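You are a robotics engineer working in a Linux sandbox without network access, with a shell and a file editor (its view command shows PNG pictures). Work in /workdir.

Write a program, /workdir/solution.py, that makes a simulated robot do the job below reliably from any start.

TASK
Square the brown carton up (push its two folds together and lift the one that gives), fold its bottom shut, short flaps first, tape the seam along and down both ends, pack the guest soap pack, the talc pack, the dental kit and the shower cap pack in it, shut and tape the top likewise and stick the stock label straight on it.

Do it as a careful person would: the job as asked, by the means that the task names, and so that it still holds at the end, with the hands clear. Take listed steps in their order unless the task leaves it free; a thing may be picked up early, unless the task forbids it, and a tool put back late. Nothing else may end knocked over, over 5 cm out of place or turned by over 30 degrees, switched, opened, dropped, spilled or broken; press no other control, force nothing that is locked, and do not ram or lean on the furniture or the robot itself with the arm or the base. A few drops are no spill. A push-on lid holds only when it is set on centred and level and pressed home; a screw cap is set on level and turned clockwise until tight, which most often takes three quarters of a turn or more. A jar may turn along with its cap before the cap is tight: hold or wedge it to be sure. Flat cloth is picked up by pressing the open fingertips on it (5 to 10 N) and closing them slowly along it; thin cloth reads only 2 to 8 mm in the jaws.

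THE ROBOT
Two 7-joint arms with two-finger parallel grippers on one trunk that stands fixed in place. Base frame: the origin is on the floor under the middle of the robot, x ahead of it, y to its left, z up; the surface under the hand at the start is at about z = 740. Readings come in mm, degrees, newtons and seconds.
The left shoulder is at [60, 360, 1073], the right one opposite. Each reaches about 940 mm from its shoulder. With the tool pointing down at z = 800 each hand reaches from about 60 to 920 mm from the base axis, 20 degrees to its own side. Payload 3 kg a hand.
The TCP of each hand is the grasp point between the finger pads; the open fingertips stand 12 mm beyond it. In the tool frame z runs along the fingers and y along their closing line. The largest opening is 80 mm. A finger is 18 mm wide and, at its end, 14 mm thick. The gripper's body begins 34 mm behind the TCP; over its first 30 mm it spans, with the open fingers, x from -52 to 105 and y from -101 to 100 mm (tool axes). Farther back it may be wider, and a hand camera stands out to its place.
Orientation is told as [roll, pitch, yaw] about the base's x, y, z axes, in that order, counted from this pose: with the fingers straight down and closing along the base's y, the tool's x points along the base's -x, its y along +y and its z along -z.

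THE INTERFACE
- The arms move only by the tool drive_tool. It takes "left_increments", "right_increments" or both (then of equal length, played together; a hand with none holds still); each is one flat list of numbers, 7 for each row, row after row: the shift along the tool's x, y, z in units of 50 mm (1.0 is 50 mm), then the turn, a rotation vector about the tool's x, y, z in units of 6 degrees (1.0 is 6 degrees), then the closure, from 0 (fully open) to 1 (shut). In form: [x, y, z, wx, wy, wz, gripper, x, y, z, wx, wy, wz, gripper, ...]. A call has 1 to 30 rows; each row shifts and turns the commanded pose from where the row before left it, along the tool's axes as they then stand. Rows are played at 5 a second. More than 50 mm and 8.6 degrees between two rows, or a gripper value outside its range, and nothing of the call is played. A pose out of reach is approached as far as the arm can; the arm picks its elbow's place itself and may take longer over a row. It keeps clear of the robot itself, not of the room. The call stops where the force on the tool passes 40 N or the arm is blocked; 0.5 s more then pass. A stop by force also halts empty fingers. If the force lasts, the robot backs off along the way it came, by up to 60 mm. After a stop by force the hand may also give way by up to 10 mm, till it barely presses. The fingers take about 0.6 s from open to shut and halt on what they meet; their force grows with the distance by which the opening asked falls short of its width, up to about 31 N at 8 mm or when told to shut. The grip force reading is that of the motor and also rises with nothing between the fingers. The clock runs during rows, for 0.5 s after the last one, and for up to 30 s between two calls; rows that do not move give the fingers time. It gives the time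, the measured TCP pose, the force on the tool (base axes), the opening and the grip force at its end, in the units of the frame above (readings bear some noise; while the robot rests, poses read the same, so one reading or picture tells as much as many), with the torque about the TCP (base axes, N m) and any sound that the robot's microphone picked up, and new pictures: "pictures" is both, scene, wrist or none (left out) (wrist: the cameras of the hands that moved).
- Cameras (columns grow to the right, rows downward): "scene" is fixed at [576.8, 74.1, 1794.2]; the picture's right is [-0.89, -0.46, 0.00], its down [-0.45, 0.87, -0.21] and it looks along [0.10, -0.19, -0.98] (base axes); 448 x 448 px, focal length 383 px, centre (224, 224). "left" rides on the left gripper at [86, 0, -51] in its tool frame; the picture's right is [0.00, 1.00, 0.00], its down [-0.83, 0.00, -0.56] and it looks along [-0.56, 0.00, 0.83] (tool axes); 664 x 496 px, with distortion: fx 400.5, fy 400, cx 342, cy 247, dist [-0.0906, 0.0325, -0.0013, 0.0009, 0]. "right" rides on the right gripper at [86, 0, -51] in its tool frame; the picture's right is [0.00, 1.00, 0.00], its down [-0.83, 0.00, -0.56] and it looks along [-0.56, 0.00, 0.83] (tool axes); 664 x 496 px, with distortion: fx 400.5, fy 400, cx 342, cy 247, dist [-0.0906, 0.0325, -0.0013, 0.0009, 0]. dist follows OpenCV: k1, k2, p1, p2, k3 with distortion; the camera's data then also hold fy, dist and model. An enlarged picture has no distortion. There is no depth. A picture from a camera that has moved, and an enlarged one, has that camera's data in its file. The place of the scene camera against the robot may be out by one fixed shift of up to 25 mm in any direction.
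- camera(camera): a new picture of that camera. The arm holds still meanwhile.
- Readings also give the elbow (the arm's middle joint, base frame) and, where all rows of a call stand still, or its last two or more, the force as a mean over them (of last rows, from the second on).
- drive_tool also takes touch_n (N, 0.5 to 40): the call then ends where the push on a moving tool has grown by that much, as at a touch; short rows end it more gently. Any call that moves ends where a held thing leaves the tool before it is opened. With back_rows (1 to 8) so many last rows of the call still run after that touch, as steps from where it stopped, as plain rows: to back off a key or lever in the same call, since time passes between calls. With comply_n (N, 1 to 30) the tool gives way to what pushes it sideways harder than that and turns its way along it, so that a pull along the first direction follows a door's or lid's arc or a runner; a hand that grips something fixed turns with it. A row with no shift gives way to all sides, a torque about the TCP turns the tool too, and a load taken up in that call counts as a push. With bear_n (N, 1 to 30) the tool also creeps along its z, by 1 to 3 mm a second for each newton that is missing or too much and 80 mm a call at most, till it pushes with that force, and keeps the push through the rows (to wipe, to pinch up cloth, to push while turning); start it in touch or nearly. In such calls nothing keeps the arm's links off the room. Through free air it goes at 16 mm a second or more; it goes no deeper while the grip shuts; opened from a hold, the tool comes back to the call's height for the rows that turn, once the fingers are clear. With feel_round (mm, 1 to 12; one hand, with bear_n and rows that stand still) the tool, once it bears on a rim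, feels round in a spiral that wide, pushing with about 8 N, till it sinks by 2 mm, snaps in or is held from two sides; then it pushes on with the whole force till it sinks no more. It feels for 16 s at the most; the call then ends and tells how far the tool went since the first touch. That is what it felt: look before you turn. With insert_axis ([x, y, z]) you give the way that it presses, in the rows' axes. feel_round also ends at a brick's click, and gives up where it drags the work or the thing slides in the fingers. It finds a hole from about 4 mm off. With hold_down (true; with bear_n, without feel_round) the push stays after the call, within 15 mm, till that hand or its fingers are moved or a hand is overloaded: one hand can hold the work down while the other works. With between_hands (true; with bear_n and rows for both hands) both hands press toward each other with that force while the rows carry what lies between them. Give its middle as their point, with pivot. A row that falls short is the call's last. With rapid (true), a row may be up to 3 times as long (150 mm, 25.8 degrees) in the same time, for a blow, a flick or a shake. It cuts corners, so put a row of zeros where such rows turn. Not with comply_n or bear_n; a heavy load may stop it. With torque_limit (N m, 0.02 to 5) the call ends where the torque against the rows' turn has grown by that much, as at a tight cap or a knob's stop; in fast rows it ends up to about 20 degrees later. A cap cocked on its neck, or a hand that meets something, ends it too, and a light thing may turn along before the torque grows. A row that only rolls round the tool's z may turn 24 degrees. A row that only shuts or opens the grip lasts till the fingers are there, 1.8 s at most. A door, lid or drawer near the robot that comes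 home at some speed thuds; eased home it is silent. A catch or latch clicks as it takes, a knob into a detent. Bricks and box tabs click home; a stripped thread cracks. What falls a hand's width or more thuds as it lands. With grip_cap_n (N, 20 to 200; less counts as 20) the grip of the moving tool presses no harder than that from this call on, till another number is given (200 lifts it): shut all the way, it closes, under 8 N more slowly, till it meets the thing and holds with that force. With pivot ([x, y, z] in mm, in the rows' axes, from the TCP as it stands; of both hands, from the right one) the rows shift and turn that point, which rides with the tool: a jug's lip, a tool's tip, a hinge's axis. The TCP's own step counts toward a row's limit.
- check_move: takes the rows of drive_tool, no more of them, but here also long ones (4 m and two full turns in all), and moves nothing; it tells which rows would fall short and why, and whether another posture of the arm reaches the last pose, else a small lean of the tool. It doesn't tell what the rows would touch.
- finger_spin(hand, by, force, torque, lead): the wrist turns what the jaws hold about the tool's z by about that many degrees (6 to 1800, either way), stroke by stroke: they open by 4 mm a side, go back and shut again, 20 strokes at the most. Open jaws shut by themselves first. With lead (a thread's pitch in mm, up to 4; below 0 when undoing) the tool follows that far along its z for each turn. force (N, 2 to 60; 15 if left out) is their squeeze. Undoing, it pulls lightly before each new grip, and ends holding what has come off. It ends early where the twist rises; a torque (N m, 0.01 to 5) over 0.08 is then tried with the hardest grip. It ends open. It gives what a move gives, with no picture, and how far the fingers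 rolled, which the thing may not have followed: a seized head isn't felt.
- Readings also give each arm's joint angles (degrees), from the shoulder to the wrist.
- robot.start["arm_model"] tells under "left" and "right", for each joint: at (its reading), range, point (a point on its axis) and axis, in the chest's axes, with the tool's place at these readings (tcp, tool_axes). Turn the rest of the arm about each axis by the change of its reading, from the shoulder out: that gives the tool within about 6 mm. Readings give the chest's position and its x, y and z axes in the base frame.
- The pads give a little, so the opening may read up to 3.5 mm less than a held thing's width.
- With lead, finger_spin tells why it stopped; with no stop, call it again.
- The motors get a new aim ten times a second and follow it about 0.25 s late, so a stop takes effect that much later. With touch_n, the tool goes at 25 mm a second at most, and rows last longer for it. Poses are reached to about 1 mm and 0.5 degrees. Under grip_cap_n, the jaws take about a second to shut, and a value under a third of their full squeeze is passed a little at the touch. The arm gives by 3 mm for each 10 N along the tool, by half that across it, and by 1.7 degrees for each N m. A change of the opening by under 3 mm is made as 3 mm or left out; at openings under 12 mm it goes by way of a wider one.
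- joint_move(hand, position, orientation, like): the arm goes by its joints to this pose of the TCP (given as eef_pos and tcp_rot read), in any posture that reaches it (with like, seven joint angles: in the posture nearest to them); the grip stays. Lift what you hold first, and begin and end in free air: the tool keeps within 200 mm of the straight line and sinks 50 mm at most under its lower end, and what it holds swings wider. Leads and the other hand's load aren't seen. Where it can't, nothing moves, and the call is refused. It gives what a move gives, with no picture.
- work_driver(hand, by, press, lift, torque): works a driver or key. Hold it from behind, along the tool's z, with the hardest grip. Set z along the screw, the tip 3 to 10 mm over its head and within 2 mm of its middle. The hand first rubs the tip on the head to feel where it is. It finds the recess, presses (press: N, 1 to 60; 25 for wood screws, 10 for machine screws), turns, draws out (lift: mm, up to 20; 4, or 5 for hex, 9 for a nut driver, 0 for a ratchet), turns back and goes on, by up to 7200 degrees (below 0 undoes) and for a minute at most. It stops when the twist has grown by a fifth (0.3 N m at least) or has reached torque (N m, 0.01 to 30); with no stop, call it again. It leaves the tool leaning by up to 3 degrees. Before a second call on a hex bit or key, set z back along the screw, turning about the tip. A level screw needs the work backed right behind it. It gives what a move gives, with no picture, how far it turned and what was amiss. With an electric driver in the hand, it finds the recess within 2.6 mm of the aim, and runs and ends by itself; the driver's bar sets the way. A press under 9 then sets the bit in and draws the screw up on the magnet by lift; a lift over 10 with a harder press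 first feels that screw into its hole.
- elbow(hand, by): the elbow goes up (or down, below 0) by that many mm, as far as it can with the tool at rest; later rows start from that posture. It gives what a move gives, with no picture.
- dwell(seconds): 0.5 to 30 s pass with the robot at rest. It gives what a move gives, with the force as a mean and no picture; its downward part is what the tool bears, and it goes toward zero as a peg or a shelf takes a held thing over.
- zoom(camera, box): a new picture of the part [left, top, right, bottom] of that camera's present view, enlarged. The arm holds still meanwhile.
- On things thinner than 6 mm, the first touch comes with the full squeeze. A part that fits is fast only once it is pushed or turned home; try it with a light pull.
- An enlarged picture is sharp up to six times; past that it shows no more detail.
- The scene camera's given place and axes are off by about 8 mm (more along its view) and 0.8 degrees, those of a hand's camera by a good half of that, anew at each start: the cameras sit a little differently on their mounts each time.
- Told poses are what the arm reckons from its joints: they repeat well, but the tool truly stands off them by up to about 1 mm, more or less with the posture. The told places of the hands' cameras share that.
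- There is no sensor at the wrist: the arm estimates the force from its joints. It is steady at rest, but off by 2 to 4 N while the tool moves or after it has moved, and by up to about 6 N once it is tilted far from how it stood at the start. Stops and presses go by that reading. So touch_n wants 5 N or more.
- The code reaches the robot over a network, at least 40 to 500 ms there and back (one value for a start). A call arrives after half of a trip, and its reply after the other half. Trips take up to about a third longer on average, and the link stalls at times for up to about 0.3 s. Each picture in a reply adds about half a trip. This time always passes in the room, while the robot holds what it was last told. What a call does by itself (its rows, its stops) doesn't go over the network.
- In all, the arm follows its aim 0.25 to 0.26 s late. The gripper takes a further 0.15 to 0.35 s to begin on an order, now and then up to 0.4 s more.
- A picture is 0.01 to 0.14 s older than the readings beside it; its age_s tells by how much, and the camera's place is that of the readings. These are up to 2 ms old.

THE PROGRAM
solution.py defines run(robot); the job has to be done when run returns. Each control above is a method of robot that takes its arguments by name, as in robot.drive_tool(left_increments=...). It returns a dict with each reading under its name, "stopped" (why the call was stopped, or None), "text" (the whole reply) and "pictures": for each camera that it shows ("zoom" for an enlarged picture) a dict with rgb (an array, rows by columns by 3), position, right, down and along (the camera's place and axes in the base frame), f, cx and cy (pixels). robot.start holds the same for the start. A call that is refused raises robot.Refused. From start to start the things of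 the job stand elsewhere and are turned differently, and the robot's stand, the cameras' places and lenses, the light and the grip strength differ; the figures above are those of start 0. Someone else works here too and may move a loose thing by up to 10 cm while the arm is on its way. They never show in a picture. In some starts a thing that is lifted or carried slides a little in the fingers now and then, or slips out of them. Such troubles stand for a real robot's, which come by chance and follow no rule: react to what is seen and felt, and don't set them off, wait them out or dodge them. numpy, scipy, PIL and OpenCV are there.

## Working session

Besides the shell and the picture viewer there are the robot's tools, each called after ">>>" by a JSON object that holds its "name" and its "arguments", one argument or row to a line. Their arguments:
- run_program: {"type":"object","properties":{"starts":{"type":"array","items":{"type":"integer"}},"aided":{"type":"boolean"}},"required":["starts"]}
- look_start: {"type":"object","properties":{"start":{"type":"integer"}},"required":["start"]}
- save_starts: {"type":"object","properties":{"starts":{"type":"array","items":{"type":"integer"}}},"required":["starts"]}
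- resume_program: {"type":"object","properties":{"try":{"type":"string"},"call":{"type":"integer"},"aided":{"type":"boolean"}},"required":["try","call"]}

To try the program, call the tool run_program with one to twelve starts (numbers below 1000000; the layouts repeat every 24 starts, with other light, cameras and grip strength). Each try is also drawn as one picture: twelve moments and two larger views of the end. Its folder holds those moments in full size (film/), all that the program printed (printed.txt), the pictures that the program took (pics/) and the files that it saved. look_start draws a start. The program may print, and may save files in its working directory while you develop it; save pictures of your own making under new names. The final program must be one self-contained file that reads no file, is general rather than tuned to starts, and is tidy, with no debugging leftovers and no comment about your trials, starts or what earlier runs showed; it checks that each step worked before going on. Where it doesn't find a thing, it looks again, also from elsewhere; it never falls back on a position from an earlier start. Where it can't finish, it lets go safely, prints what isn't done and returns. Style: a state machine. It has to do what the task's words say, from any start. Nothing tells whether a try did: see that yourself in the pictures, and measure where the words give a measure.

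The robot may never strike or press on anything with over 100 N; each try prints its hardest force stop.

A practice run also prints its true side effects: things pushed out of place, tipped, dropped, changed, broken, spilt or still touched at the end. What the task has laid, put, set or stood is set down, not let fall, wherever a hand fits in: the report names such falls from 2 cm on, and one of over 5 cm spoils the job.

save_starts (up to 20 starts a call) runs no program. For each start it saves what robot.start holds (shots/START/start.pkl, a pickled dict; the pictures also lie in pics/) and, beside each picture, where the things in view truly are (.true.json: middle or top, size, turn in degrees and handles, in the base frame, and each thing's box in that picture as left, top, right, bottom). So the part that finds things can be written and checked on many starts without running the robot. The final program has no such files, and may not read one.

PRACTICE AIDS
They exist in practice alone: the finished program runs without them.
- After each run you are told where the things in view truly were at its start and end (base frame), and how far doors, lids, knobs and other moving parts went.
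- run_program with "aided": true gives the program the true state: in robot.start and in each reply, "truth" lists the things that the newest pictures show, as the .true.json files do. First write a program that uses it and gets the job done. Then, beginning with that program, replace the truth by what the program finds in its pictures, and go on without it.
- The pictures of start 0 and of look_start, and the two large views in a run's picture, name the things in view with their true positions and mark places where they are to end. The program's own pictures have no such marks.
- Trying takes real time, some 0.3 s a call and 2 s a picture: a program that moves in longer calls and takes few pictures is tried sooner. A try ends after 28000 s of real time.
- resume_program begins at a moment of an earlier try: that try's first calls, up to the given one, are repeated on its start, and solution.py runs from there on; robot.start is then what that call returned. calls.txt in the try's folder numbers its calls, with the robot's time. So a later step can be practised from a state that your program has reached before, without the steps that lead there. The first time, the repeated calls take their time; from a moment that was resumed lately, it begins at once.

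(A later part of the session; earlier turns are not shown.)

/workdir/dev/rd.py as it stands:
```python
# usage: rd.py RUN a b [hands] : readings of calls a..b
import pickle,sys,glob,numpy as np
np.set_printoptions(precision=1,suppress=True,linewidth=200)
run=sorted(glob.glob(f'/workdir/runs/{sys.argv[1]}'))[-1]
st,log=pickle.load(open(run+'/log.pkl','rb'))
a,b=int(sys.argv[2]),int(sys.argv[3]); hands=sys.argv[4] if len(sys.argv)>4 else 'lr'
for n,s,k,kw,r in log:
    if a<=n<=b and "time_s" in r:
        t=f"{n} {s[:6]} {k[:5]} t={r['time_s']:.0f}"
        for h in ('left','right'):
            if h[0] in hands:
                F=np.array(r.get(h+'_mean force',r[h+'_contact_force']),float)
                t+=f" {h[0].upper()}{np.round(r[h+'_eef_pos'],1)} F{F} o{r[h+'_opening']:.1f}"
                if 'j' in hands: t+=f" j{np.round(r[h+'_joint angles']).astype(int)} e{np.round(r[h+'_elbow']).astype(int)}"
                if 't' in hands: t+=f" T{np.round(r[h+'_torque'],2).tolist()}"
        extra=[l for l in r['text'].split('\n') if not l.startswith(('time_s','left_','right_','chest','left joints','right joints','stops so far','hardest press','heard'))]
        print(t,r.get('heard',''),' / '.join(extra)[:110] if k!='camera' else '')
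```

```bash
cd /workdir; cat src/d_arms.py; sed 's/ true c[^]]*] h[^]]*]//g; s/ roller [^]]*]//g; s/  fits [0-9. ]*//g; s/ tal=.*//' runs/095_start26/log.txt | cut -c1-260 | head -80
```

```text
# ---------------------------------------------------------------- arms

HARDEST_GRIP = {"left": 30, "right": 200}


def wrist(T, hand):
    """Where the wrist is, seen from the shoulder."""
    return T[:3, 3] - 207 * T[:3, 2] - SHOULDER[hand]


def forearm_end(T, hand):
    """Where the forearm ends, beside the wrist, seen from the shoulder."""
    arm = wrist(T, hand)
    return arm - 88 * unit(arm - T[:3, 2] * (arm @ T[:3, 2]))


def stretch(T, hand):
    """How far the arm is stretched beyond what is easy for it; at 15 mm it is straight."""
    return np.linalg.norm(forearm_end(T, hand)) - 703


def within_reach(T, hand):
    """This pose, drawn toward the shoulder if it would stretch the arm."""
    return shifted(T, -unit(wrist(T, hand) * (1, 1, 0)) * lack(3, stretch(T, hand)))


def lean_and_twist(T, hand):
    """The tool's lean from straight down (a rotation vector) and its twist, unwrapped to suit the last joint."""
    lean = np.cross(-EZ, T[:3, 2])
    lean *= math.acos(np.clip(-T[2, 2], -1, 1)) / max(np.linalg.norm(lean), 1e-9)
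    twist = yaw_of(Rotation.from_rotvec(-lean).as_matrix() @ T[:3, :3] @ DOWN)
    outward = unit(wrist(T, hand) * (1, 1, 0))
    middle = math.degrees(math.atan2(outward[1], outward[0]) - lean @ outward) - 45 * SIDE[hand]
    return lean, middle + wrap(twist - middle)


def glide(A, B, hand):
    """The way from pose A to pose B, as a function of the share gone."""
    if gap(A, B)[1] < 30:
        return lambda share: blend(A, B, share)
    (lean_a, twist_a), (lean_b, twist_b) = lean_and_twist(A, hand), lean_and_twist(B, hand)
    return lambda share: pose(A[:3, 3] + share * (B[:3, 3] - A[:3, 3]),
                              Rotation.from_rotvec(lean_a + share * (lean_b - lean_a)).as_matrix()
                              @ turn(EZ, twist_a + share * (twist_b - twist_a)) @ DOWN)


class Arms:
    """Moves the two hands through poses of the base frame, and takes their pictures."""

    def __init__(self, robot):
        self.robot, self.now = robot, robot.start
        self.aim = {hand: self.at(hand) for hand in HANDS}
        self.width = {hand: 80.0 for hand in HANDS}
        self.mount = {hand: np.eye(4) for hand in HANDS}
        self.table_tone = {hand: 0.0 for hand in HANDS}
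        self.heard = ""

    def at(self, hand):
        rotation = Rotation.from_euler("xyz", self.now[hand + "_tcp_rot"], degrees=True).as_matrix()
        return pose(self.now[hand + "_eef_pos"], rotation @ DOWN)

    def opening(self, hand):
        return self.now[hand + "_opening"]

    def force(self, hand):
        return np.array(self.now.get(hand + "_mean force", self.now[hand + "_contact_force"]), float)

    def paths(self, goals, step, spin):
        """Cuts the ways through the goals into rows, as many for one hand as for the other."""
        goals = {hand: listed(goal) for hand, goal in goals.items()}
        paths = {hand: [self.aim[hand]] for hand in goals}
        for k in range(max(map(len, goals.values()))):
            ways = {hand: glide(paths[hand][-1], goal[min(k, len(goal) - 1)], hand) for hand, goal in goals.items()}
            parts = np.array([gap(way(i / 6), way((i + 1) / 6)) for way in ways.values() for i in range(6)])
            count = max(1, math.ceil(6 * (parts / (step, spin)).max() - 1e-6))
            for hand, way in ways.items():
                paths[hand] += [way((i + 1) / count) for i in range(count)]
        return paths

    def rows(self, hand, path):
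        rows = []
        for before, after in zip(path, path[1:]):
            step = inverse(before) @ after
            twist = Rotation.from_matrix(step[:3, :3]).as_rotvec(degrees=True)
            rows += [*step[:3, 3] / 50, *twist / 6, 1 - self.width[hand] / 80]
        return [float(number) for number in rows]

    def go(self, goals, step=40.0, spin=8.0, jaws=None, rest=0, exact=True, **options):
        """Moves each hand to its goal, a pose or a list of poses. Tells whether a touch ended the move."""
        paths = self.paths(goals, step, spin)
        for hand, path in paths.items():
            path[1:] = [T if exact else within_reach(T, hand) for T in path[1:] + [path[-1]] * rest]
            self.width[hand] = self.width[hand] if jaws is None else jaws
        for first in range(0, len(path) - 1, 30):
            parts = {hand: path[first:first + 31] for hand, path in paths.items()}
            rows = {hand + "_increments": self.rows(hand, part) for hand, part in parts.items()}
            self.now = self.robot.drive_tool(**rows, **options)
            self.heard += str(self.now.get("heard", ""))
            stopped, short = self.now["stopped"], "hand out of reach" in self.now["text"]
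            for hand, part in parts.items():
                self.aim[hand] = self.at(hand) if stopped or short else part[-1]
            if short and max(gap(self.at(hand), part[-1])[0] for hand, part in parts.items()) > 12:
                raise Trouble("a hand cannot reach its place")
            if stopped and "as was asked" in stopped:
                return True
            if stopped:
                raise Trouble(stopped)
        return False

    def travel(self, goals, **options):
        """A move that ends in free air, where the hands truly stand at their aims."""
        goals = {hand: [within_reach(T, hand) for T in listed(goal)] for hand, goal in goals.items()}
        self.go(goals, rest=1, exact=False, **options)
        for hand in goals:
            self.aim[hand] = self.at(hand)

    def press(self, hand, way, toward, force, stiffness, start, end, idle=None):
        """Follows way(depth) from free air at start till the hand pushes with this force, and tells the depth."""
        self.go({hand: way(start)}, step=5, rest=2)
        idle, depth = self.force(hand) if idle is None else idle, start
        while (push := (idle - self.force(hand)) @ toward) < force - 1:
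            if depth >= end:
                raise Trouble("there is nothing to press on")
            depth = min(end, depth + np.clip((force - push) / stiffness, 1, 5))
            self.go({hand: way(depth)}, step=3, rest=2)
        return depth

    def jaws(self, width, hand):
        self.go({hand: self.aim[hand]}, jaws=width, rest=2, grip_cap_n=HARDEST_GRIP[hand])

    def settle(self, hand, out):
        """With the tool where it is, takes an arm that has drifted into an easy posture, its elbow so far outward."""
        T, joints = self.aim[hand], self.now[hand + "_joint angles"]
        line = unit(wrist(T, hand) * (1, 1, 0))
        outward = SIDE[hand] * np.cross(EZ, line) @ (self.now[hand + "_elbow"] - SHOULDER[hand])
        if abs(outward - out) < 60 and max(abs(joints[2]), abs(joints[4])) < 95 and joints[5] > 15:
            return
        bearing = -SIDE[hand] * math.degrees(math.atan2(line[1], line[0]))
        last_joint = bearing + SIDE[hand] * lean_and_twist(T, hand)[1]
        like = [bearing - 0.4 * out, 15 + 0.2 * out, 0.45 * out, joints[3], 0, 60, last_joint]
        angles = Rotation.from_matrix(T[:3, :3] @ DOWN).as_euler("xyz", degrees=True).tolist()
        with contextlib.suppress(self.robot.Refused):
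            self.now = self.robot.joint_move(hand=hand, position=T[:3, 3].tolist(), orientation=angles, like=like)
            self.aim[hand] = self.at(hand)

    def picture(self, hand):
        return self.robot.camera(camera=hand)["pictures"][hand]

    def view(self, hand, picture):
        return View(picture, self.mount[hand], self.table_tone[hand], self.opening(hand))

    def look(self, *hands):
        return [self.view(hand, self.picture(hand)) for hand in hands]
[survey 0]    front 424.0 left 351.0 Q [ 554. -270.] W [ 574. -270.] 5; brown  [0.5 0.3] 0.3 blue t [2.5 2.4] -0.7 stock  [2.7 1.4] 0.4 talc p [1.8 0.5] -0.6 guest  [1.7 1.5] 1.0 shower [2.  1.3] 0.2 dental [0.7 1.7] -0.2
[clear_space 6]  pack gues [515. -59.] 32 (84, 54, 32) s=0.69[clear_space 16]  pack dent [ 645. -126.] 42 (125, 36, 28) s=0.76[clear_space 26][drag 26]C [ 545. -318.] -2 s=0.58 a=0 e=[0.5 1. ] 0.4 W=2 B[0 -0 . .] T[0 -0 . 0] t0
[drag 36]C [ 556. -272.] -1 s=0.60 a=0 e=[1.3 0.8] 0.3 W=2 B[0 0 . 0] T[0 -0 . 0] t0
[square 39] between_hands=23.668 between_hands=23.668 between_hands=27.413 between_hands=4.507[set_walls 48][size_up 61]C [ 556. -272.] -0 s=0.45 a=90  W=92 B[0 0 . 0] T[0 -0 . 0] 
[stand_up 64] between_hands=0.181 between_hands=10.924[check_standing 71]C [ 558. -276.] 2 s=0.53 a=90 e=[ 2.8 -3.4] 1.9 W=89.5 B[0 0 0 0] T[0 -0 . .] t90
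 flap_edges=0.122[fold_short 75][check_short_flaps 81]C [ 558. -279.] 1 s=0.52 a=90 e=[ 2.8 -3.4] 0.9 W=91 B[86 87 0 0] T[0 -0 . .] t90
 shows=1.000 shows=1.000 flap_edges=0.395[turn_carton 84][check_place 92]C [ 575. -268.] 5 s=0.55 a=90 e=[-1.7  2.1] 0.0 W=88.9 B[86 . -0 0] T[. -0 0 0] t90
[fold_long 95][take_gun 111]  gun [ 664. -716.] 29 s=0.80[tape 120] slip 1.8 s=0.68 slide -0.5 slip 2.3 s=0.75 slide 3.5 slip 0.2 s=0.78 slide 0.5 cut_tape=44.000 slip -1.7 s=0.73 slide 0.5[check_gun 173]  gun [ 666. -717.] 29 s=0.81[check_tape 175]C [ 573. -2
 shows=1.000[flip 178] between_hands=-0.166 between_hands=11.843[check_flip 187]C [ 595. -261.] 2 s=0.62 a=90 e=[1.7 2.5] 0.6 W=88.5 B[. . 90 90] T[-0 -0 1 1] t90
 shows=0.000[splay 190][check_splay 194]C [ 595. -261.] 2 s=0.57 a=90 e=[2.3 1.5] -0.4 W=88.5 B[. . . 90] T[-0 -0 -37 -37] t90
 flap_edges=0.192[turn_carton 197][check_place 204]C [ 521. -268.] -1 s=0.56 a=90 e=[-0.9  2. ] 0.9 W=88.5 B[90 90 . .] T[-0 -0 -37 -37] t90
[splay 207][check_splay 211]C [ 521. -270.] -2 s=0.56 a=90 e=[ 2.  -1.8] 0.9 W=88.5 B[90 90 . .] T[-37 -38 -36 -37] t90
 flap_edges=0.088[pack 214]  pack talc [501. 143.] 104 (88, 48, 34) s=0.70[check_pack 228]C [ 520. -269.] -3 s=0.56 a=90 e=[ 1.3 -1.1] 0.4 W=88.5 B[90 90 . .] T[-37 -38 -36 -37] t90
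 shows=0.142[pack 232]  pack gues [699.  81.] 91 (84, 54, 32) s=0.74[check_pack 246]C [ 524. -277.] -8 s=0.58 a=90 e=[1.3 1.1] -0.8 W=88.5 B[90 90 . .] T[-37 -38 -36 -37] t90
 shows=0.116[pack 249]  pack show [589.  40.] 100 (70, 50, 28) s=0.68[check_pack 263]C [ 524. -278.] -7 s=0.56 a=90 e=[ 1.8 -0.5] -0.2 W=88.5 B[90 90 . .] T[-37 -38 -36 -37] t90
 shows=0.133[pack 266]  pack dent [637. 180.] 30 (125, 36, 28) s=0.72[check_pack 280]C [ 524. -276.] -9 s=0.55 a=90 e=[2.1 1.7] -1.8 W=88.5 B[90 90 . .] T[-37 -38 -36 -37] t90
 shows=0.163[fold_short 283][check_short_flaps 289]C [ 526. -278.] -6 s=0.56 a=90 e=[ 2.5 -1.6] 0.5 W=88.5 B[90 . . .] T[84 87 -36 -37] t90
 shows=1.000 shows=1.000 flap_edges=0.328[turn_carton 292][check_place 300]C [ 578. -267.] 5 s=0.58 a=90 e=[2.3 2. ] 0.4 W=88.5 B[. . 90 90] T[84 87 -36 -30] t90
[fold_long 303][take_gun 320]  gun [ 666. -716.] 29 s=0.81[tape 329] slip 3.7 s=0.63 slide 1.5 slip 0.0 s=0.74 slide 2.5 slip -0.3 s=0.79 slide -0.5 cut_tape=44.000 slip -1.3 s=0.69 slide 0.0[check_gun 386]  gun [ 670. -712.] 29 s=0.82[check_tape 388]C [ 578. 
[check_place 391]C [ 578. -264.] 5 s=0.62 a=90 e=[3.2 0.9] -0.6 W=89.1 B[. . 90 90] T[90 90 90 90] t90
[fold_long 395][take_gun 411]  gun [ 670. -713.] 29 s=0.81[tape 420] slip 1.4 s=0.64 slide 1.0 slip 2.6 s=0.73 slide 2.5 slip -0.5 s=0.79 slide -1.0 cut_tape=44.000 slip -2.4 s=0.67 slide 0.0[check_gun 474]  gun [ 673. -710.] 28 s=0.82[check_tape 476]C [ 578. 
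[check_place 479]C [ 578. -264.] 6 s=0.62 a=90 e=[2.2 0.9] -0.1 W=89.1 B[. . 90 90] T[90 90 90 90] t90
[fold_long 482][take_gun 498]  gun [ 673. -710.] 28 s=0.81[tape 507] slip 3.1 s=0.65 slide 1.5 slip 0.0 s=0.72 slide 0.5 slip 0.4 s=0.81 slide 1.5 cut_tape=44.000 slip -1.6 s=0.68 slide -1.0[check_gun 563]  gun [ 678. -707.] 28 s=0.82[check_tape 565]C [ 577. -
[check_place 568]C [ 577. -264.] 6 s=0.64 a=90 e=[2.5 1.1] -0.1 W=89.1 B[. . 90 90] T[90 90 90 90] t90
[fold_long 571][take_gun 587]  gun [ 678. -707.] 28 s=0.82[tape 596] slip 3.4 s=0.64 slide 0.5 slip 0.1 s=0.72 slide 3.0 slip -0.2 s=0.80 slide 0.0 cut_tape=44.000 slip -1.9 s=0.67 slide 0.0[check_gun 653]  gun [ 681. -706.] 28 s=0.82[check_tape 655]C [ 577. -
[check_place 659]C [ 576. -264.] 6 s=0.62 a=90 e=[1.7 1.7] -0.4 W=89.1 B[. . 90 90] T[90 90 90 90] t90
[fold_long 662][take_gun 679]  gun [ 681. -706.] 28 s=0.82[tape 688] slip 0.9 s=0.63 slide 1.5 slip 1.7 s=0.72 slide 2.0 slip -0.3 s=0.82 slide 0.0 cut_tape=44.000 slip -1.3 s=0.70 slide -0.5[check_gun 742]  gun [ 683. -705.] 27 s=0.82[check_tape 744]C [ 577. 
[check_place 747]C [ 576. -264.] 6 s=0.65 a=90 e=[1.7 1.7] 0.1 W=89.1 B[. . 90 90] T[90 90 90 90] t90
[fold_long 750][take_gun 766]  gun [ 683. -704.] 27 s=0.82[tape 775] slip 1.4 s=0.64 slide 1.0 slip 1.6 s=0.70 slide 1.5 slip -0.2 s=0.82 slide 0.0 cut_tape=44.000 slip -0.8 s=0.68 slide 0.0[check_gun 826]  gun [ 687. -702.] 27 s=0.82[fetch_gun 828][check_gun 
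[check_place 842]C [ 578. -265.] 6 s=0.64 a=90 e=[2.2 1.4] 0.1 W=89.2 B[. . 90 90] T[90 90 90 90] t90
[give_up 845]Not done: shut and tape the top; stick the label on
END 851 1734.0
W=89.2 B[. . 90 .] T[90 90 90 90] t90
```

```bash
cd /workdir/dev; cat rips.py; python3 rd.py 095_start26 330 386 r | cut -c1-220; ls ../runs/095_start26; grep -v "^\[" ../runs/095_start26/printed.txt | head -30
```

```text
import pickle,sys,glob,numpy as np
for run in sys.argv[1:]:
    st,log=pickle.load(open(f'/workdir/runs/{run}/log.pkl','rb')); s='';last=None
    for n,stt,k,kw,r in log:
        if stt=='tape':
            if last!='tape': s+=f'\n{run[4:]} {n}: '
            h=r.get('heard','') or ''
            s+=('S' if 'snap' in h else 'r' if 'rip' in h else '.')
        last=stt
    print(s,end='')
330 tape drive t=753 R[ 767.8 -389.3  957.1] F[ 2.8 -0.4 -9.3] o22.1  
331 tape drive t=755 R[ 766.5 -377.2  965.9] F[  1.3   1.  -10.3] o22.1  
332 tape drive t=757 R[ 749.3 -252.8  967.9] F[  2.   -1.3 -12.1] o22.1  
334 tape drive t=758 R[ 744.  -254.   966.9] F[  1.9  -0.3 -10.4] o22.1  
335 tape drive t=760 R[ 735.8 -254.5  967. ] F[  2.5   0.4 -10.4] o22.1  
336 tape drive t=762 R[ 734.4 -255.2  966.9] F[  3.2   0.5 -10.2] o22.1  
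337 tape drive t=763 R[ 734.8 -254.8  966.9] F[ 5.1  0.4 -9.5] o22.1  
338 tape drive t=764 R[ 734.3 -254.8  966. ] F[ 6.1  0.2 -9.2] o22.1  
339 tape drive t=766 R[ 734.1 -254.9  965.7] F[ 6.3  0.4 -9. ] o22.1  
340 tape drive t=767 R[ 734.2 -254.9  965.5] F[ 5.8  0.4 -8.3] o22.3  
341 tape drive t=768 R[ 734.6 -255.   965.1] F[ 5.4  0.1 -8.1] o22.5  
342 tape drive t=769 R[ 734.2 -255.3  964.6] F[ 5.7  0.1 -7.5] o22.7  
343 tape drive t=771 R[ 734.4 -254.9  964.2] F[ 5.9 -0.1 -7.9] o22.9  
344 tape drive t=772 R[ 734.5 -255.7  962.9] F[ 6.5  0.1 -8.4] o23.1 rip 
345 tape drive t=773 R[ 735.4 -255.4  962.7] F[ 7.6  0.1 -7.4] o23.1  
346 tape drive t=775 R[ 735.3 -255.6  962.4] F[ 8.4  0.8 -6.8] o23.1 snap, rip 
347 tape drive t=776 R[ 734.6 -255.6  961.6] F[ 9.3  1.  -7.1] o23.3  
348 tape drive t=777 R[ 734.7 -255.4  961.7] F[10.   0.1 -7.6] o23.5  
349 tape drive t=780 R[ 734.6 -255.7  988.4] F[  6.5   2.2 -12.1] o24.1 snap, rip 
350 tape drive t=782 R[ 734.6 -256.   988.1] F[  7.3   2.7 -10.6] o24.1  
351 tape drive t=787 R[ 684.3 -260.5 1037. ] F[ 2.1 -0.7 -9.4] o22.1  
353 tape drive t=789 R[ 684.2 -260.4 1037.4] F[ 2.3 -1.  -9.7] o22.1  
354 tape drive t=790 R[ 683.9 -260.4 1032.9] F[ 1.3 -0.6 -8.4] o22.1  
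355 tape drive t=792 R[ 684.6 -260.1 1032.4] F[ 0.3 -0.1  4.3] o22.1 rip 
356 tape drive t=795 R[ 612.2 -267.  1032.6] F[ 3.9 -0.   5.1] o22.1 rip, rip 
357 tape drive t=800 R[ 612.  -267.4 1032.6] F[2.5 0.9 2.6] o22.1  
358 tape drive t=801 R[ 612.1 -267.3 1032.6] F[2.5 1.  2.2] o22.1  
359 tape drive t=803 R[ 612.1 -267.3 1032.6] F[2.5 0.9 2.2] o22.1  
360 tape drive t=804 R[ 612.  -267.3 1032.6] F[2.6 0.9 1.9] o22.1  
361 tape drive t=805 R[ 612.  -267.3 1032.6] F[2.6 0.9 1.9] o22.1  
362 tape drive t=807 R[ 612.  -267.3 1032.6] F[2.6 0.9 1.8] o22.1  
363 tape drive t=808 R[ 611.9 -267.3 1032.6] F[2.6 0.9 1.7] o22.1  
364 tape drive t=809 R[ 611.9 -267.3 1032.6] F[2.6 0.9 1.5] o22.1  
365 tape drive t=816 R[ 405.6 -287.6 1015.3] F[ 2.9  0.6 -2.8] o22.1 rip, rip, rip, rip 
366 tape drive t=821 R[ 317.6 -295.7  952.5] F[ 2.3  0.1 -7.4] o22.1  
368 tape drive t=823 R[ 318.9 -295.3  952.2] F[ 2.1 -0.5 -8.3] o22.1  
369 tape drive t=825 R[ 326.  -294.8  952.5] F[-5.1 -2.2 -7.7] o22.1 rip 
370 tape drive t=826 R[ 327.8 -294.4  952.2] F[-5.7 -2.5 -7.9] o22.1  
371 tape drive t=827 R[ 328.4 -294.4  950.9] F[-4.4 -1.2 -7.8] o22.5 rip 
372 tape drive t=828 R[ 329.2 -294.4  949.3] F[-4.  -1.7 -7.1] o22.7  
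373 tape drive t=830 R[ 329.9 -294.4  948.1] F[-3.5 -2.2 -5.7] o23.1  
374 tape drive t=833 R[ 331.4 -293.7  918.7] F[-1.9 -1.4 -7.7] o23.7 rip, snap, rip 
375 tape drive t=834 R[ 332.1 -293.8  916.8] F[-3.8 -0.6 -6.9] o23.9  
376 tape drive t=837 R[ 357.8 -291.3  940.4] F[ -0.3  -0.  -10.9] o24.1  
377 tape drive t=839 R[ 367.6 -291.   948.2] F[  0.2   1.4 -11. ] o24.1 snap 
378 tape drive t=841 R[ 330.6 -294.7  941.4] F[ 3.5  0.6 -9.5] o24.1  
379 tape drive t=843 R[ 331.  -294.7  941.3] F[ 4.7 -0.1 -9. ] o24.1  
380 tape drive t=845 R[ 344.5 -433.9  940.5] F[  1.5   1.  -10.4] o24.1  
382 tape drive t=850 R[ 647.5 -745.7  783.2] F[-0.9 -0.2 -3.2] o22.1  
383 tape drive t=851 R[ 647.8 -746.4  787.1] F[-0.4 -0.2 -6.2] o22.1  
384 tape drive t=853 R[ 648.7 -746.2  770.8] F[-1.6 -0.6  0.2] o22.1  stopped in row 7 (right hand): the force on the tool changed by as much as was asked; the commanded pose now l
385 tape drive t=855 R[ 647.7 -745.5  770.8] F[-1.2 -0.6 -0.3] o50.0  
386 tape drive t=856 R[ 646.9 -745.6  826.3] F[ 0.3  0.2 -1.9] o50.0  
calls.txt
film
film.png
log.pkl
log.txt
pics
printed.txt
solution.py
state_0.pkl
state_111.pkl
state_120.pkl
state_16.pkl
state_173.pkl
state_175.pkl
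state_178.pkl
state_187.pkl
state_190.pkl
state_194.pkl
state_197.pkl
state_204.pkl
state_207.pkl
state_211.pkl
state_214.pkl
state_228.pkl
state_232.pkl
state_246.pkl
state_249.pkl
state_26.pkl
state_263.pkl
state_266.pkl
state_280.pkl
state_283.pkl
state_289.pkl
state_292.pkl
state_300.pkl
state_303.pkl
state_320.pkl
state_329.pkl
state_36.pkl
state_386.pkl
state_388.pkl
state_39.pkl
state_391.pkl
state_395.pkl
state_411.pkl
state_420.pkl
state_474.pkl
state_476.pkl
state_479.pkl
state_48.pkl
state_482.pkl
state_498.pkl
state_507.pkl
state_563.pkl
state_565.pkl
state_568.pkl
state_571.pkl
state_587.pkl
state_596.pkl
state_6.pkl
state_61.pkl
state_64.pkl
state_653.pkl
state_655.pkl
state_659.pkl
state_662.pkl
state_679.pkl
state_688.pkl
state_71.pkl
state_742.pkl
state_744.pkl
state_747.pkl
state_75.pkl
state_750.pkl
state_766.pkl
state_775.pkl
state_81.pkl
state_826.pkl
state_828.pkl
state_837.pkl
state_839.pkl
state_84.pkl
state_842.pkl
state_845.pkl
state_92.pkl
state_95.pkl
Not done: shut and tape the top; stick the label on
END 851 1734.0
```

```bash
cd /workdir; cat dev/harness.py; cat dev/rd.py
```

```text
# ======== dev harness
import pickle, base64, time, traceback
np.set_printoptions(precision=1, suppress=True, linewidth=220)
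import builtins
def print(*a,**k):
    with open('log.txt','a') as f: builtins.print(*a,**k,file=f)
    if LOUD or (a and str(a[0]).startswith(('TROUBLE','END','Traceback','Not done','STOP','RETRY','Trouble','The label','The gun'))): builtins.print(*[str(x)[:400] for x in a],**k)
LOG=[]
class Counting:
    def __init__(self, robot, n):
        self._r=robot; self.n=n; self.start=robot.start; self.Refused=robot.Refused; self.truth={}; self.note(robot.start)
    def note(self,r):
        for t in r.get('truth',[]) or []: self.truth[t['name']]=t
        if r.get('truth'): self.last=r['truth']
    def __getattr__(self,k):
        f=getattr(self._r,k)
        def g(**kw):
            self.n+=1; r=f(**kw); self.note(r); LOG.append((self.n,CUR[0],k,kw,{a:b for a,b in r.items() if a not in ('pictures','truth')})); return r
        return g
V=set(); CUR=['']
_go=Arms.go
def _vgo(self,goals,*a,**o):
    try: return _go(self,goals,*a,**o)
    finally:
        extra=[l for l in self.now['text'].split('\n') if not l.startswith(('time_s','left_','right_','chest','left joints','right joints','stops so far','hardest press','heard'))]
        if (CUR[0] and CUR[0] in V) or 'all' in V or (extra and 'touch_n' not in o):
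            s=f'\n    #{self.robot.n}'
            for h in goals: s+=f" {h[0].upper()} p={self.at(h)[:3,3].round()} e={self.at(h)[:3,3]-self.aim[h][:3,3]} F={self.force(h)} o={self.opening(h)}"
            print(s,self.heard[:60],' / '.join(extra)[:260],end='')
SPLIT=set(); EVERY=[1]
def _sgo(self,goals,*a,**o):
    n=max(len(g) if isinstance(g,list) else 1 for g in goals.values())
    if not CUR[0] or CUR[0] not in SPLIT or n<3: return _vgo(self,goals,*a,**o)
    for k in range(0,n,EVERY[0]):
        part={h:(g[k:k+EVERY[0]] or g[-1:]) if isinstance(g,list) else g for h,g in goals.items()}
        r=_vgo(self,part,*a,**{**o,'rest':2,'pictures':'scene'}); print('        ',flaps(self.robot))
        if r: return r
    return False
Arms.go=_sgo
_fit=fit
FITS=[]
def fit(views,model,guesses,*a,**o):
    r=_fit(views,model,guesses,*a,**o); FITS.append(r)
    if 'fit' in V and CUR[0]!='survey' and r[0] is not None: print(f'    fit {model[0][0][0]} {r[0][:2,3]} {yaw_of(r[0]):.1f} s={r[1]:.2f} moved {gap(r[0],guesses[0])[0]:.1f}')
    return r
def true_carton(robot):
    T={t['name']:t for t in getattr(robot,'last',[])}; c=T.get('brown carton')
    if not c: return None
    W=[T[k]['now'] for k in ('brown carton back wall',) if k in T] or [180-T[k]['now'] for k in ('brown carton left wall','brown carton right wall') if k in T] or [90]
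    if c.get('tilt',0)<45: return on_table(*c['centre'][:2],c['yaw']+90)
    sg=1 if c['centre'][2]>830 else -1
    a=c['yaw']+sg*90+sg*(W[0]-90)*-1
    return on_table(c['centre'][0]+77*cos(a),c['centre'][1]+77*sin(a),c['yaw'])
def flaps(robot):
    T={t['name'].replace('brown carton ',''):t for t in getattr(robot,'last',[])}; s=''
    N={''.join(w[0] for w in n.split()):t['now'] for n,t in T.items() if 'now' in t}
    s='W=%g '%(N.get('lw') or N.get('rw') or 180-N.get('bw',180))
    for e in 'bt': s+=e.upper()+'['+' '.join('%.0f'%N[k+e+'f'] if k+e+'f' in N else '.' for k in 'lrfb')+'] '
    C=true_carton(robot)
    if C is not None:
        s+=f"t{T['brown carton'].get('tilt')}"
        for n in PACKS:
            if n in T and np.linalg.norm(np.array(T[n]['centre'][:2])-C[:2,3])<110:
                s+=f" {n[:3]}={apply(inverse(C),T[n]['centre']).round().astype(int).tolist()}t{T[n].get('tilt')}"
    return s
CS=[0]
_fic=Job.fit_carton
def _vfic(self,views):
    k=len(FITS); r=_fic(self,views); CS[0]=r[-1]
    print('  fits',' '.join('%.2f'%f[1] for f in FITS[k:]),end='')
    return r
Job.fit_carton=_vfic
for _n in ('flap_edges','shows','between_hands','cut_tape'):
    def _w(self,*a,_f=getattr(Job,_n),_n=_n):
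        r=_f(self,*a); print(f' {_n}={r:.3f}',end=''); return r
    setattr(Job,_n,_w)
_fp=find_pack
def find_pack(views,front,name,*known):
    r=_fp(views,front,name,*known)
    if CUR[0]!='survey' and r[0] is not None: print(f'  pack {name[:4]} {r[0][:2,3].round()} {yaw_of(r[0]):.0f} {r[1]} s={r[2]:.2f}',end='')
    return r
_fg=find_gun
def find_gun(views,front,*known):
    r=_fg(views,front,*known)
    if CUR[0]!='survey' and r[0] is not None: print(f'  gun {r[0][:2,3].round()} {yaw_of(r[0]):.0f}{"U"*r[1]} s={r[2]:.2f}',end='')
    return r
_cs=colour_share
def colour_share(views,points,*colours):
    r=_cs(views,points,*colours)
    if CUR[0]=='take_label' and 'white' in colours: print(f' bed={r:.2f}',end='')
    return r
_fc=Job.find_carton
def _vfc(self,*a,**o):
    try: return _fc(self,*a,**o)
    finally:
        C=true_carton(self.robot); e='' if C is None else f'e={self.carton[:2,3]-C[:2,3]} {wrap(yaw_of(self.carton)-yaw_of(C),90):.1f}'
        print(f'  C {self.carton[:2,3].round()} {yaw_of(self.carton):.0f} s={CS[0]:.2f} a={self.wall_angle} {e} {flaps(self.robot)}')
Job.find_carton=_vfc
def cmp(job):
    T=job.robot.truth; tb=job.table; s=f'    front {tb.front} left {tb.left_end} Q {tb.squaring_place[:2,3]} W {tb.work_place[:2,3]} {yaw_of(tb.work_place):.0f};'
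    for n,f,dy,per in [('brown carton',job.carton,90,180),('blue tape gun',tb.gun,0,360),('stock label',tb.feeder,90,180)]+[(n,p[0],0,180) for n,p in tb.packs.items()]:
        if n in T: s+=f" {n[:6]} {f[:2,3]-T[n]['centre'][:2]} {wrap(yaw_of(f)-T[n]['yaw']-dy,per):.1f}"
    print(s)
def state_of(job):
    d={k:v for k,v in job.__dict__.items() if k not in ('robot','arms','table')}
    return dict(job=d,table=job.table.__dict__ if job.table else None,arms={k:v for k,v in job.arms.__dict__.items() if k not in ('robot','now')},n=job.robot.n)
class Stop(BaseException): pass
STATES=[k for k in 'shove survey clear_space drag square set_walls stand_up fold_short turn_carton fold_long take_gun tape fetch_gun rake_gun turn_gun_over flip splay pack smooth_label take_label lay_label check_tape recover give_up size_up check_standing check_short_flaps check_place check_flip check_splay check_pack check_gun check_label'.split() if hasattr(Job,k)]
def wrap_state(name):
    f=getattr(Job,name)
    def g(self):
        if COUNT[0]<=0 or name==STOP: print('STOP at',name,self.robot.n); pickle.dump((name,state_of(self)),open(f'state_{self.robot.n}.pkl','wb')); raise Stop
        COUNT[0]-=1; CUR[0]=name
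        pickle.dump((name,state_of(self)),open(f'state_{self.robot.n}.pkl','wb'))
        print(f"[{name} {self.robot.n}]",end='')
        r=f(self)
        if name=='survey': cmp(self)
        return r
    setattr(Job,name,g)
for k in STATES: wrap_state(k)
def run(robot):
    if SAVED:
        name,st=pickle.loads(base64.b64decode(SAVED)); job=Job(Counting(robot,st['n'])); job.__dict__.update(st['job']); job.arms.__dict__.update(st['arms'])
        if st['table']: job.table=Table(0,0); job.table.__dict__.update(st['table'])
        name={'label':'take_label'}.get(name,name)
        if job.gun_place is None: job.gun_place=job.table.gun
        if job.table.packing_place is None: job.table.packing_place=on_table(*job.table.work_place[:2,3],0)
        for h in HANDS:
            if gap(job.arms.at(h),job.arms.aim[h])[0]>20: print('AIM RESET',h); job.arms.aim[h]=job.arms.at(h)
    else: name='survey'; job=Job(Counting(robot,0))
    try: job.run(name)
    except Stop: pass
    except Trouble as e: print('TROUBLE',e,[f'{f.name}:{f.lineno}' for f in traceback.extract_tb(e.__traceback__)][2:])
    except Exception: print(traceback.format_exc()[-900:])
    pickle.dump(({a:b for a,b in robot.start.items() if a not in ('pictures','truth')},LOG),open('log.pkl','wb'))
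    print('END',job.robot.n,job.arms.now['time_s'])
    if FINAL: job.robot.camera(camera='scene'); print(flaps(job.robot))

_fr=find_roll
def find_roll(views,spots):
    r=_fr(views,spots); print(' roll',r,end=''); return r

_fs=find_slip
def find_slip(view,gun):
    r=_fs(view,gun); print(f' slip {Rotation.from_matrix(r[0][:3,:3]).as_rotvec(degrees=True)[1]:.1f} roller {apply(r[0],ROLLER)-ROLLER} s={r[1]:.2f}',end=''); return r
def true_gun(job):
    g=job.robot.truth.get('blue tape gun'); G=job.arms.at('right')@inverse(job.grip)
    if g: print(f" true c{apply(inverse(G),g['centre']).round()} h{apply(inverse(G),g['handles'][0]).round()}",end='')
_mg=Job.measure_grip
def _vmg(self):
    try: _mg(self)
    finally: true_gun(self)
Job.measure_grip=_vmg
_fsl=find_slide
def find_slide(view,gun):
    r=_fsl(view,gun); print(f' slide {r:.1f}',end=''); return r
# usage: rd.py RUN a b [hands] : readings of calls a..b
import pickle,sys,glob,numpy as np
np.set_printoptions(precision=1,suppress=True,linewidth=200)
run=sorted(glob.glob(f'/workdir/runs/{sys.argv[1]}'))[-1]
st,log=pickle.load(open(run+'/log.pkl','rb'))
a,b=int(sys.argv[2]),int(sys.argv[3]); hands=sys.argv[4] if len(sys.argv)>4 else 'lr'
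for n,s,k,kw,r in log:
    if a<=n<=b and "time_s" in r:
        t=f"{n} {s[:6]} {k[:5]} t={r['time_s']:.0f}"
        for h in ('left','right'):
            if h[0] in hands:
                F=np.array(r.get(h+'_mean force',r[h+'_contact_force']),float)
                t+=f" {h[0].upper()}{np.round(r[h+'_eef_pos'],1)} F{F} o{r[h+'_opening']:.1f}"
                if 'j' in hands: t+=f" j{np.round(r[h+'_joint angles']).astype(int)} e{np.round(r[h+'_elbow']).astype(int)}"
                if 't' in hands: t+=f" T{np.round(r[h+'_torque'],2).tolist()}"
        extra=[l for l in r['text'].split('\n') if not l.startswith(('time_s','left_','right_','chest','left joints','right joints','stops so far','hardest press','heard'))]
        print(t,r.get('heard',''),' / '.join(extra)[:110] if k!='camera' else '')
```

```bash
cd /workdir/dev; ls ../runs/095_start26/pics | tr '\n' ' ' | cut -c1-3000; ls ../runs/095_start26/film; cat pick.py; python3 rd.py 095_start26 121 173 r | cut -c1-120 | sed -n '1,60p'
```

```text
000_left.json 000_left.png 000_right.json 000_right.png 000_scene.json 000_scene.png 002_left.json 002_left.png 003_right.json 003_right.png 006_left.json 006_left.png 007_right.json 007_right.png 010_left.json 010_left.png 023_left.json 023_left.png 036_left.json 036_left.png 037_right.json 037_right.png 048_left.json 048_left.png 049_right.json 049_right.png 083_left.json 083_left.png 084_right.json 084_right.png 097_left.json 097_left.png 098_right.json 098_right.png 108_left.json 108_left.png 109_right.json 109_right.png 121_left.json 121_left.png 122_right.json 122_right.png 142_right.json 142_right.png 155_right.json 155_right.png 171_right.json 171_right.png 187_right.json 187_right.png 203_right.json 203_right.png 211_right.json 211_right.png 213_left.json 213_left.png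 214_right.json 214_right.png 227_left.json 227_left.png 228_right.json 228_right.png 234_left.json 234_left.png 235_right.json 235_right.png 245_left.json 245_left.png 246_right.json 246_right.png 252_left.json 252_left.png 253_right.json 253_right.png 258_left.json 258_left.png 272_left.json 272_left.png 273_right.json 273_right.png 277_left.json 277_left.png 290_left.json 290_left.png 291_right.json 291_right.png 295_left.json 295_left.png 308_left.json 308_left.png 309_right.json 309_right.png 313_left.json 313_left.png 325_left.json 325_left.png 326_right.json 326_right.png 336_left.json 336_left.png 337_right.json 337_right.png 347_left.json 347_left.png 348_right.json 348_right.png 368_right.json 368_right.png 380_right.json 380_right.png 400_right.json 400_right.png 416_right.json 416_right.png 430_right.json 430_right.png 437_right.json 437_right.png 439_left.json 439_left.png 440_right.json 440_right.png 444_left.json 444_left.png 445_right.json 445_right.png 463_right.json 463_right.png 475_right.json 475_right.png 491_right.json 491_right.png 507_right.json 507_right.png 522_right.json 522_right.png 529_right.json 529_right.png 531_left.json 531_left.png 532_right.json 532_right.png 534_left.json 534_left.png 535_right.json 535_right.png 554_right.json 554_right.png 565_right.json 565_right.png 584_right.json 584_right.png 599_right.json 599_right.png 613_right.json 613_right.png 621_right.json 621_right.png 623_left.json 623_left.png 624_right.json 624_right.png 626_left.json 626_left.png 627_right.json 627_right.png 645_right.json 645_right.png 657_right.json 657_right.png 676_right.json 676_right.png 692_right.json 692_right.png 706_right.json 706_right.png 713_right.json 713_right.png 716_left.json 716_left.png 717_right.json 717_right.png 719_left.json 719_left.png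 720_right.json 720_right.png 740_right.json 740_right.png 751_right.json 751_right.png 768_right.json 768_right.png 783_right.json 783_right.png 797_right.json 797_right.png 804_right.json 804_right.png 806_left.json 806_left.png 807_right.json 807_right.png 810_left.json 810_left.png 811_right.json 811_right.png 829_right.json 829_right.png 840_right.json 840_right.png 855_right.json 855_right.pn
00_0s.png
01_58s.png
02_98s.png
03_168s.png
04_295s.png
05_452s.png
06_625s.png
07_865s.png
08_1065s.png
09_1317s.png
10_1543s.png
11_1734s.png
# usage: pick.py run cols name name ...
from vis import *
import glob,sys
run=sorted(glob.glob(f'/workdir/runs/{sys.argv[1]}*'))[0]; ims=[]
for n in sys.argv[3:]:
    f=glob.glob(f'{run}/pics/{n}*.png')[0]; im=load(f)['rgb']
    if 'scene' in f: im=cv2.resize(im[10:310,120:420],(496,496),interpolation=cv2.INTER_CUBIC)
    im=np.ascontiguousarray(im); cv2.putText(im,f.split('/')[-1][:-4],(3,12),0,.45,(255,255,0)); ims.append(im)
save(cv2.resize(tile(ims,int(sys.argv[2])),None,fx=.75,fy=.75,interpolation=cv2.INTER_AREA),'/workdir/dev/m1.png')
121 tape drive t=311 R[ 765.6 -390.4 1020.4] F[  1.7   0.9 -10.9] o22.1  
122 tape drive t=312 R[ 764.2 -379.  1040.4] F[ 2.9  1.8 -9.3] o22.1  
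123 tape drive t=314 R[ 746.9 -253.8 1038.9] F[ 1.4  1.8 -9.3] o22.1  
125 tape drive t=316 R[ 741.2 -256.1 1040. ] F[  1.4   2.4 -10. ] o22.1  
126 tape drive t=318 R[ 733.1 -257.1 1041.1] F[ 4.8  3.  -9. ] o22.1  
127 tape drive t=319 R[ 731.6 -257.4 1040.2] F[ 6.1  2.9 -9.6] o22.1  
128 tape drive t=320 R[ 731.3 -256.9 1039.8] F[ 7.2  2.1 -9. ] o22.1  
129 tape drive t=322 R[ 731.5 -257.3 1039.4] F[ 7.3  2.3 -8.9] o22.1  
130 tape drive t=323 R[ 731.6 -256.8 1039. ] F[ 6.   1.5 -8.5] o22.3  
131 tape drive t=324 R[ 731.2 -257.3 1038.6] F[ 6.3  1.2 -8.6] o22.5 rip 
132 tape drive t=326 R[ 731.4 -256.8 1038.2] F[ 6.8  1.  -8.8] o22.5  
133 tape drive t=327 R[ 731.1 -257.1 1037.7] F[ 7.3  1.2 -8.6] o22.7  
134 tape drive t=328 R[ 731.8 -257.1 1037.3] F[ 6.5  1.6 -9.9] o22.9  
135 tape drive t=330 R[ 731.3 -257.4 1037.1] F[ 7.3  0.5 -9.8] o23.1  
136 tape drive t=333 R[ 731.2 -257.5 1064.4] F[  8.   -0.8 -12.8] o23.3 rip 
137 tape drive t=334 R[ 731.  -257.6 1064.5] F[  8.9  -0.5 -11.7] o23.5  
138 tape drive t=339 R[ 681.2 -262.  1110.7] F[ 2.9  0.8 -9.3] o22.1  
140 tape drive t=341 R[ 681.  -261.8 1112. ] F[  2.7   0.7 -10.4] o22.1  
141 tape drive t=342 R[ 681.3 -262.1 1106.9] F[ 1.6  1.6 -8. ] o22.1  
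142 tape drive t=344 R[ 680.9 -261.6 1105.2] F[1.3 1.2 0.2] o22.1 rip 
143 tape drive t=347 R[ 609.1 -268.2 1105.6] F[ 2.3  0.4 -1.7] o22.1 rip, rip 
144 tape drive t=352 R[ 609.3 -268.4 1105.6] F[ 1.6  0.  -1.1] o22.1  
145 tape drive t=353 R[ 609.4 -267.9 1105.6] F[ 1.3 -0.2 -1. ] o22.1  
146 tape drive t=355 R[ 609.1 -268.3 1105.6] F[ 1.5  0.1 -1.3] o22.1  
147 tape drive t=356 R[ 609.  -268.3 1105.6] F[ 1.7  0.1 -1.7] o22.1  
148 tape drive t=358 R[ 609.  -268.3 1105.6] F[ 1.7  0.  -1.9] o22.1  
149 tape drive t=359 R[ 608.9 -268.3 1105.5] F[ 1.8 -0.1 -2.1] o22.1  
150 tape drive t=360 R[ 608.9 -268.4 1105.5] F[ 1.8 -0.2 -2.2] o22.1  
151 tape drive t=367 R[ 402.1 -286.1 1090.1] F[ 1.9  2.1 -5.8] o22.1 rip, rip, rip, rip 
152 tape drive t=372 R[ 326.8 -293.3 1037.3] F[ 2.3  1.1 -9.2] o22.1  
154 tape drive t=373 R[ 326.8 -293.2 1037.4] F[ 1.8  1.4 -9.1] o22.1  
155 tape drive t=375 R[ 335.1 -292.5 1038. ] F[  0.    0.4 -10.1] o22.1  
156 tape drive t=376 R[ 336.7 -292.5 1038. ] F[-2.9  0.7 -9.3] o22.1 rip 
157 tape drive t=378 R[ 337.  -292.  1036.4] F[-2.2  1.  -9.8] o22.3  
158 tape drive t=379 R[ 337.1 -292.1 1034.9] F[-1.7  0.6 -9.6] o22.5  
159 tape drive t=380 R[ 337.6 -292.2 1033.8] F[-2.4  0.9 -9.3] o22.9 rip 
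160 tape drive t=382 R[ 337.3 -292.1 1032.3] F[-3.1  0.8 -9.4] o22.9  
161 tape drive t=385 R[ 339.  -292.  1003.7] F[-2.2  1.6 -6.4] o23.5 rip 
162 tape drive t=386 R[ 340.1 -292.2 1002.4] F[-2.3  1.8 -7. ] o23.7  
163 tape drive t=388 R[ 356.5 -290.6 1015.5] F[ -2.    1.1 -10.5] o23.9  
164 tape drive t=390 R[ 366.3 -289.9 1023.3] F[-1.   0.8 -8.9] o23.9 snap 
165 tape drive t=392 R[ 327.2 -293.1 1016.5] F[ 3.1  1.8 -8.7] o23.9  
166 tape drive t=395 R[ 327.7 -292.8 1016.4] F[ 1.2  1.6 -8.5] o23.9  
167 tape drive t=396 R[ 339.4 -433.1 1016.4] F[ 1.   0.8 -9. ] o23.9  
169 tape drive t=402 R[ 645.1 -745.4  786.2] F[-0.1  0.7 -3.2] o22.1  
170 tape drive t=403 R[ 644.6 -746.3  789.8] F[ 1.2 -0.1 -4.1] o22.1  
171 tape drive t=405 R[ 644.3 -748.   772.1] F[-0.6 -0.4  0.9] o22.1  stopped in row 7 (right hand): the force on the to
172 tape drive t=407 R[ 644.6 -747.3  772.3] F[-1.4 -1.3  0.5] o50.0  
173 tape drive t=408 R[ 645.1 -745.4  828.4] F[ 1.6  0.5 -0.8] o50.0  
```

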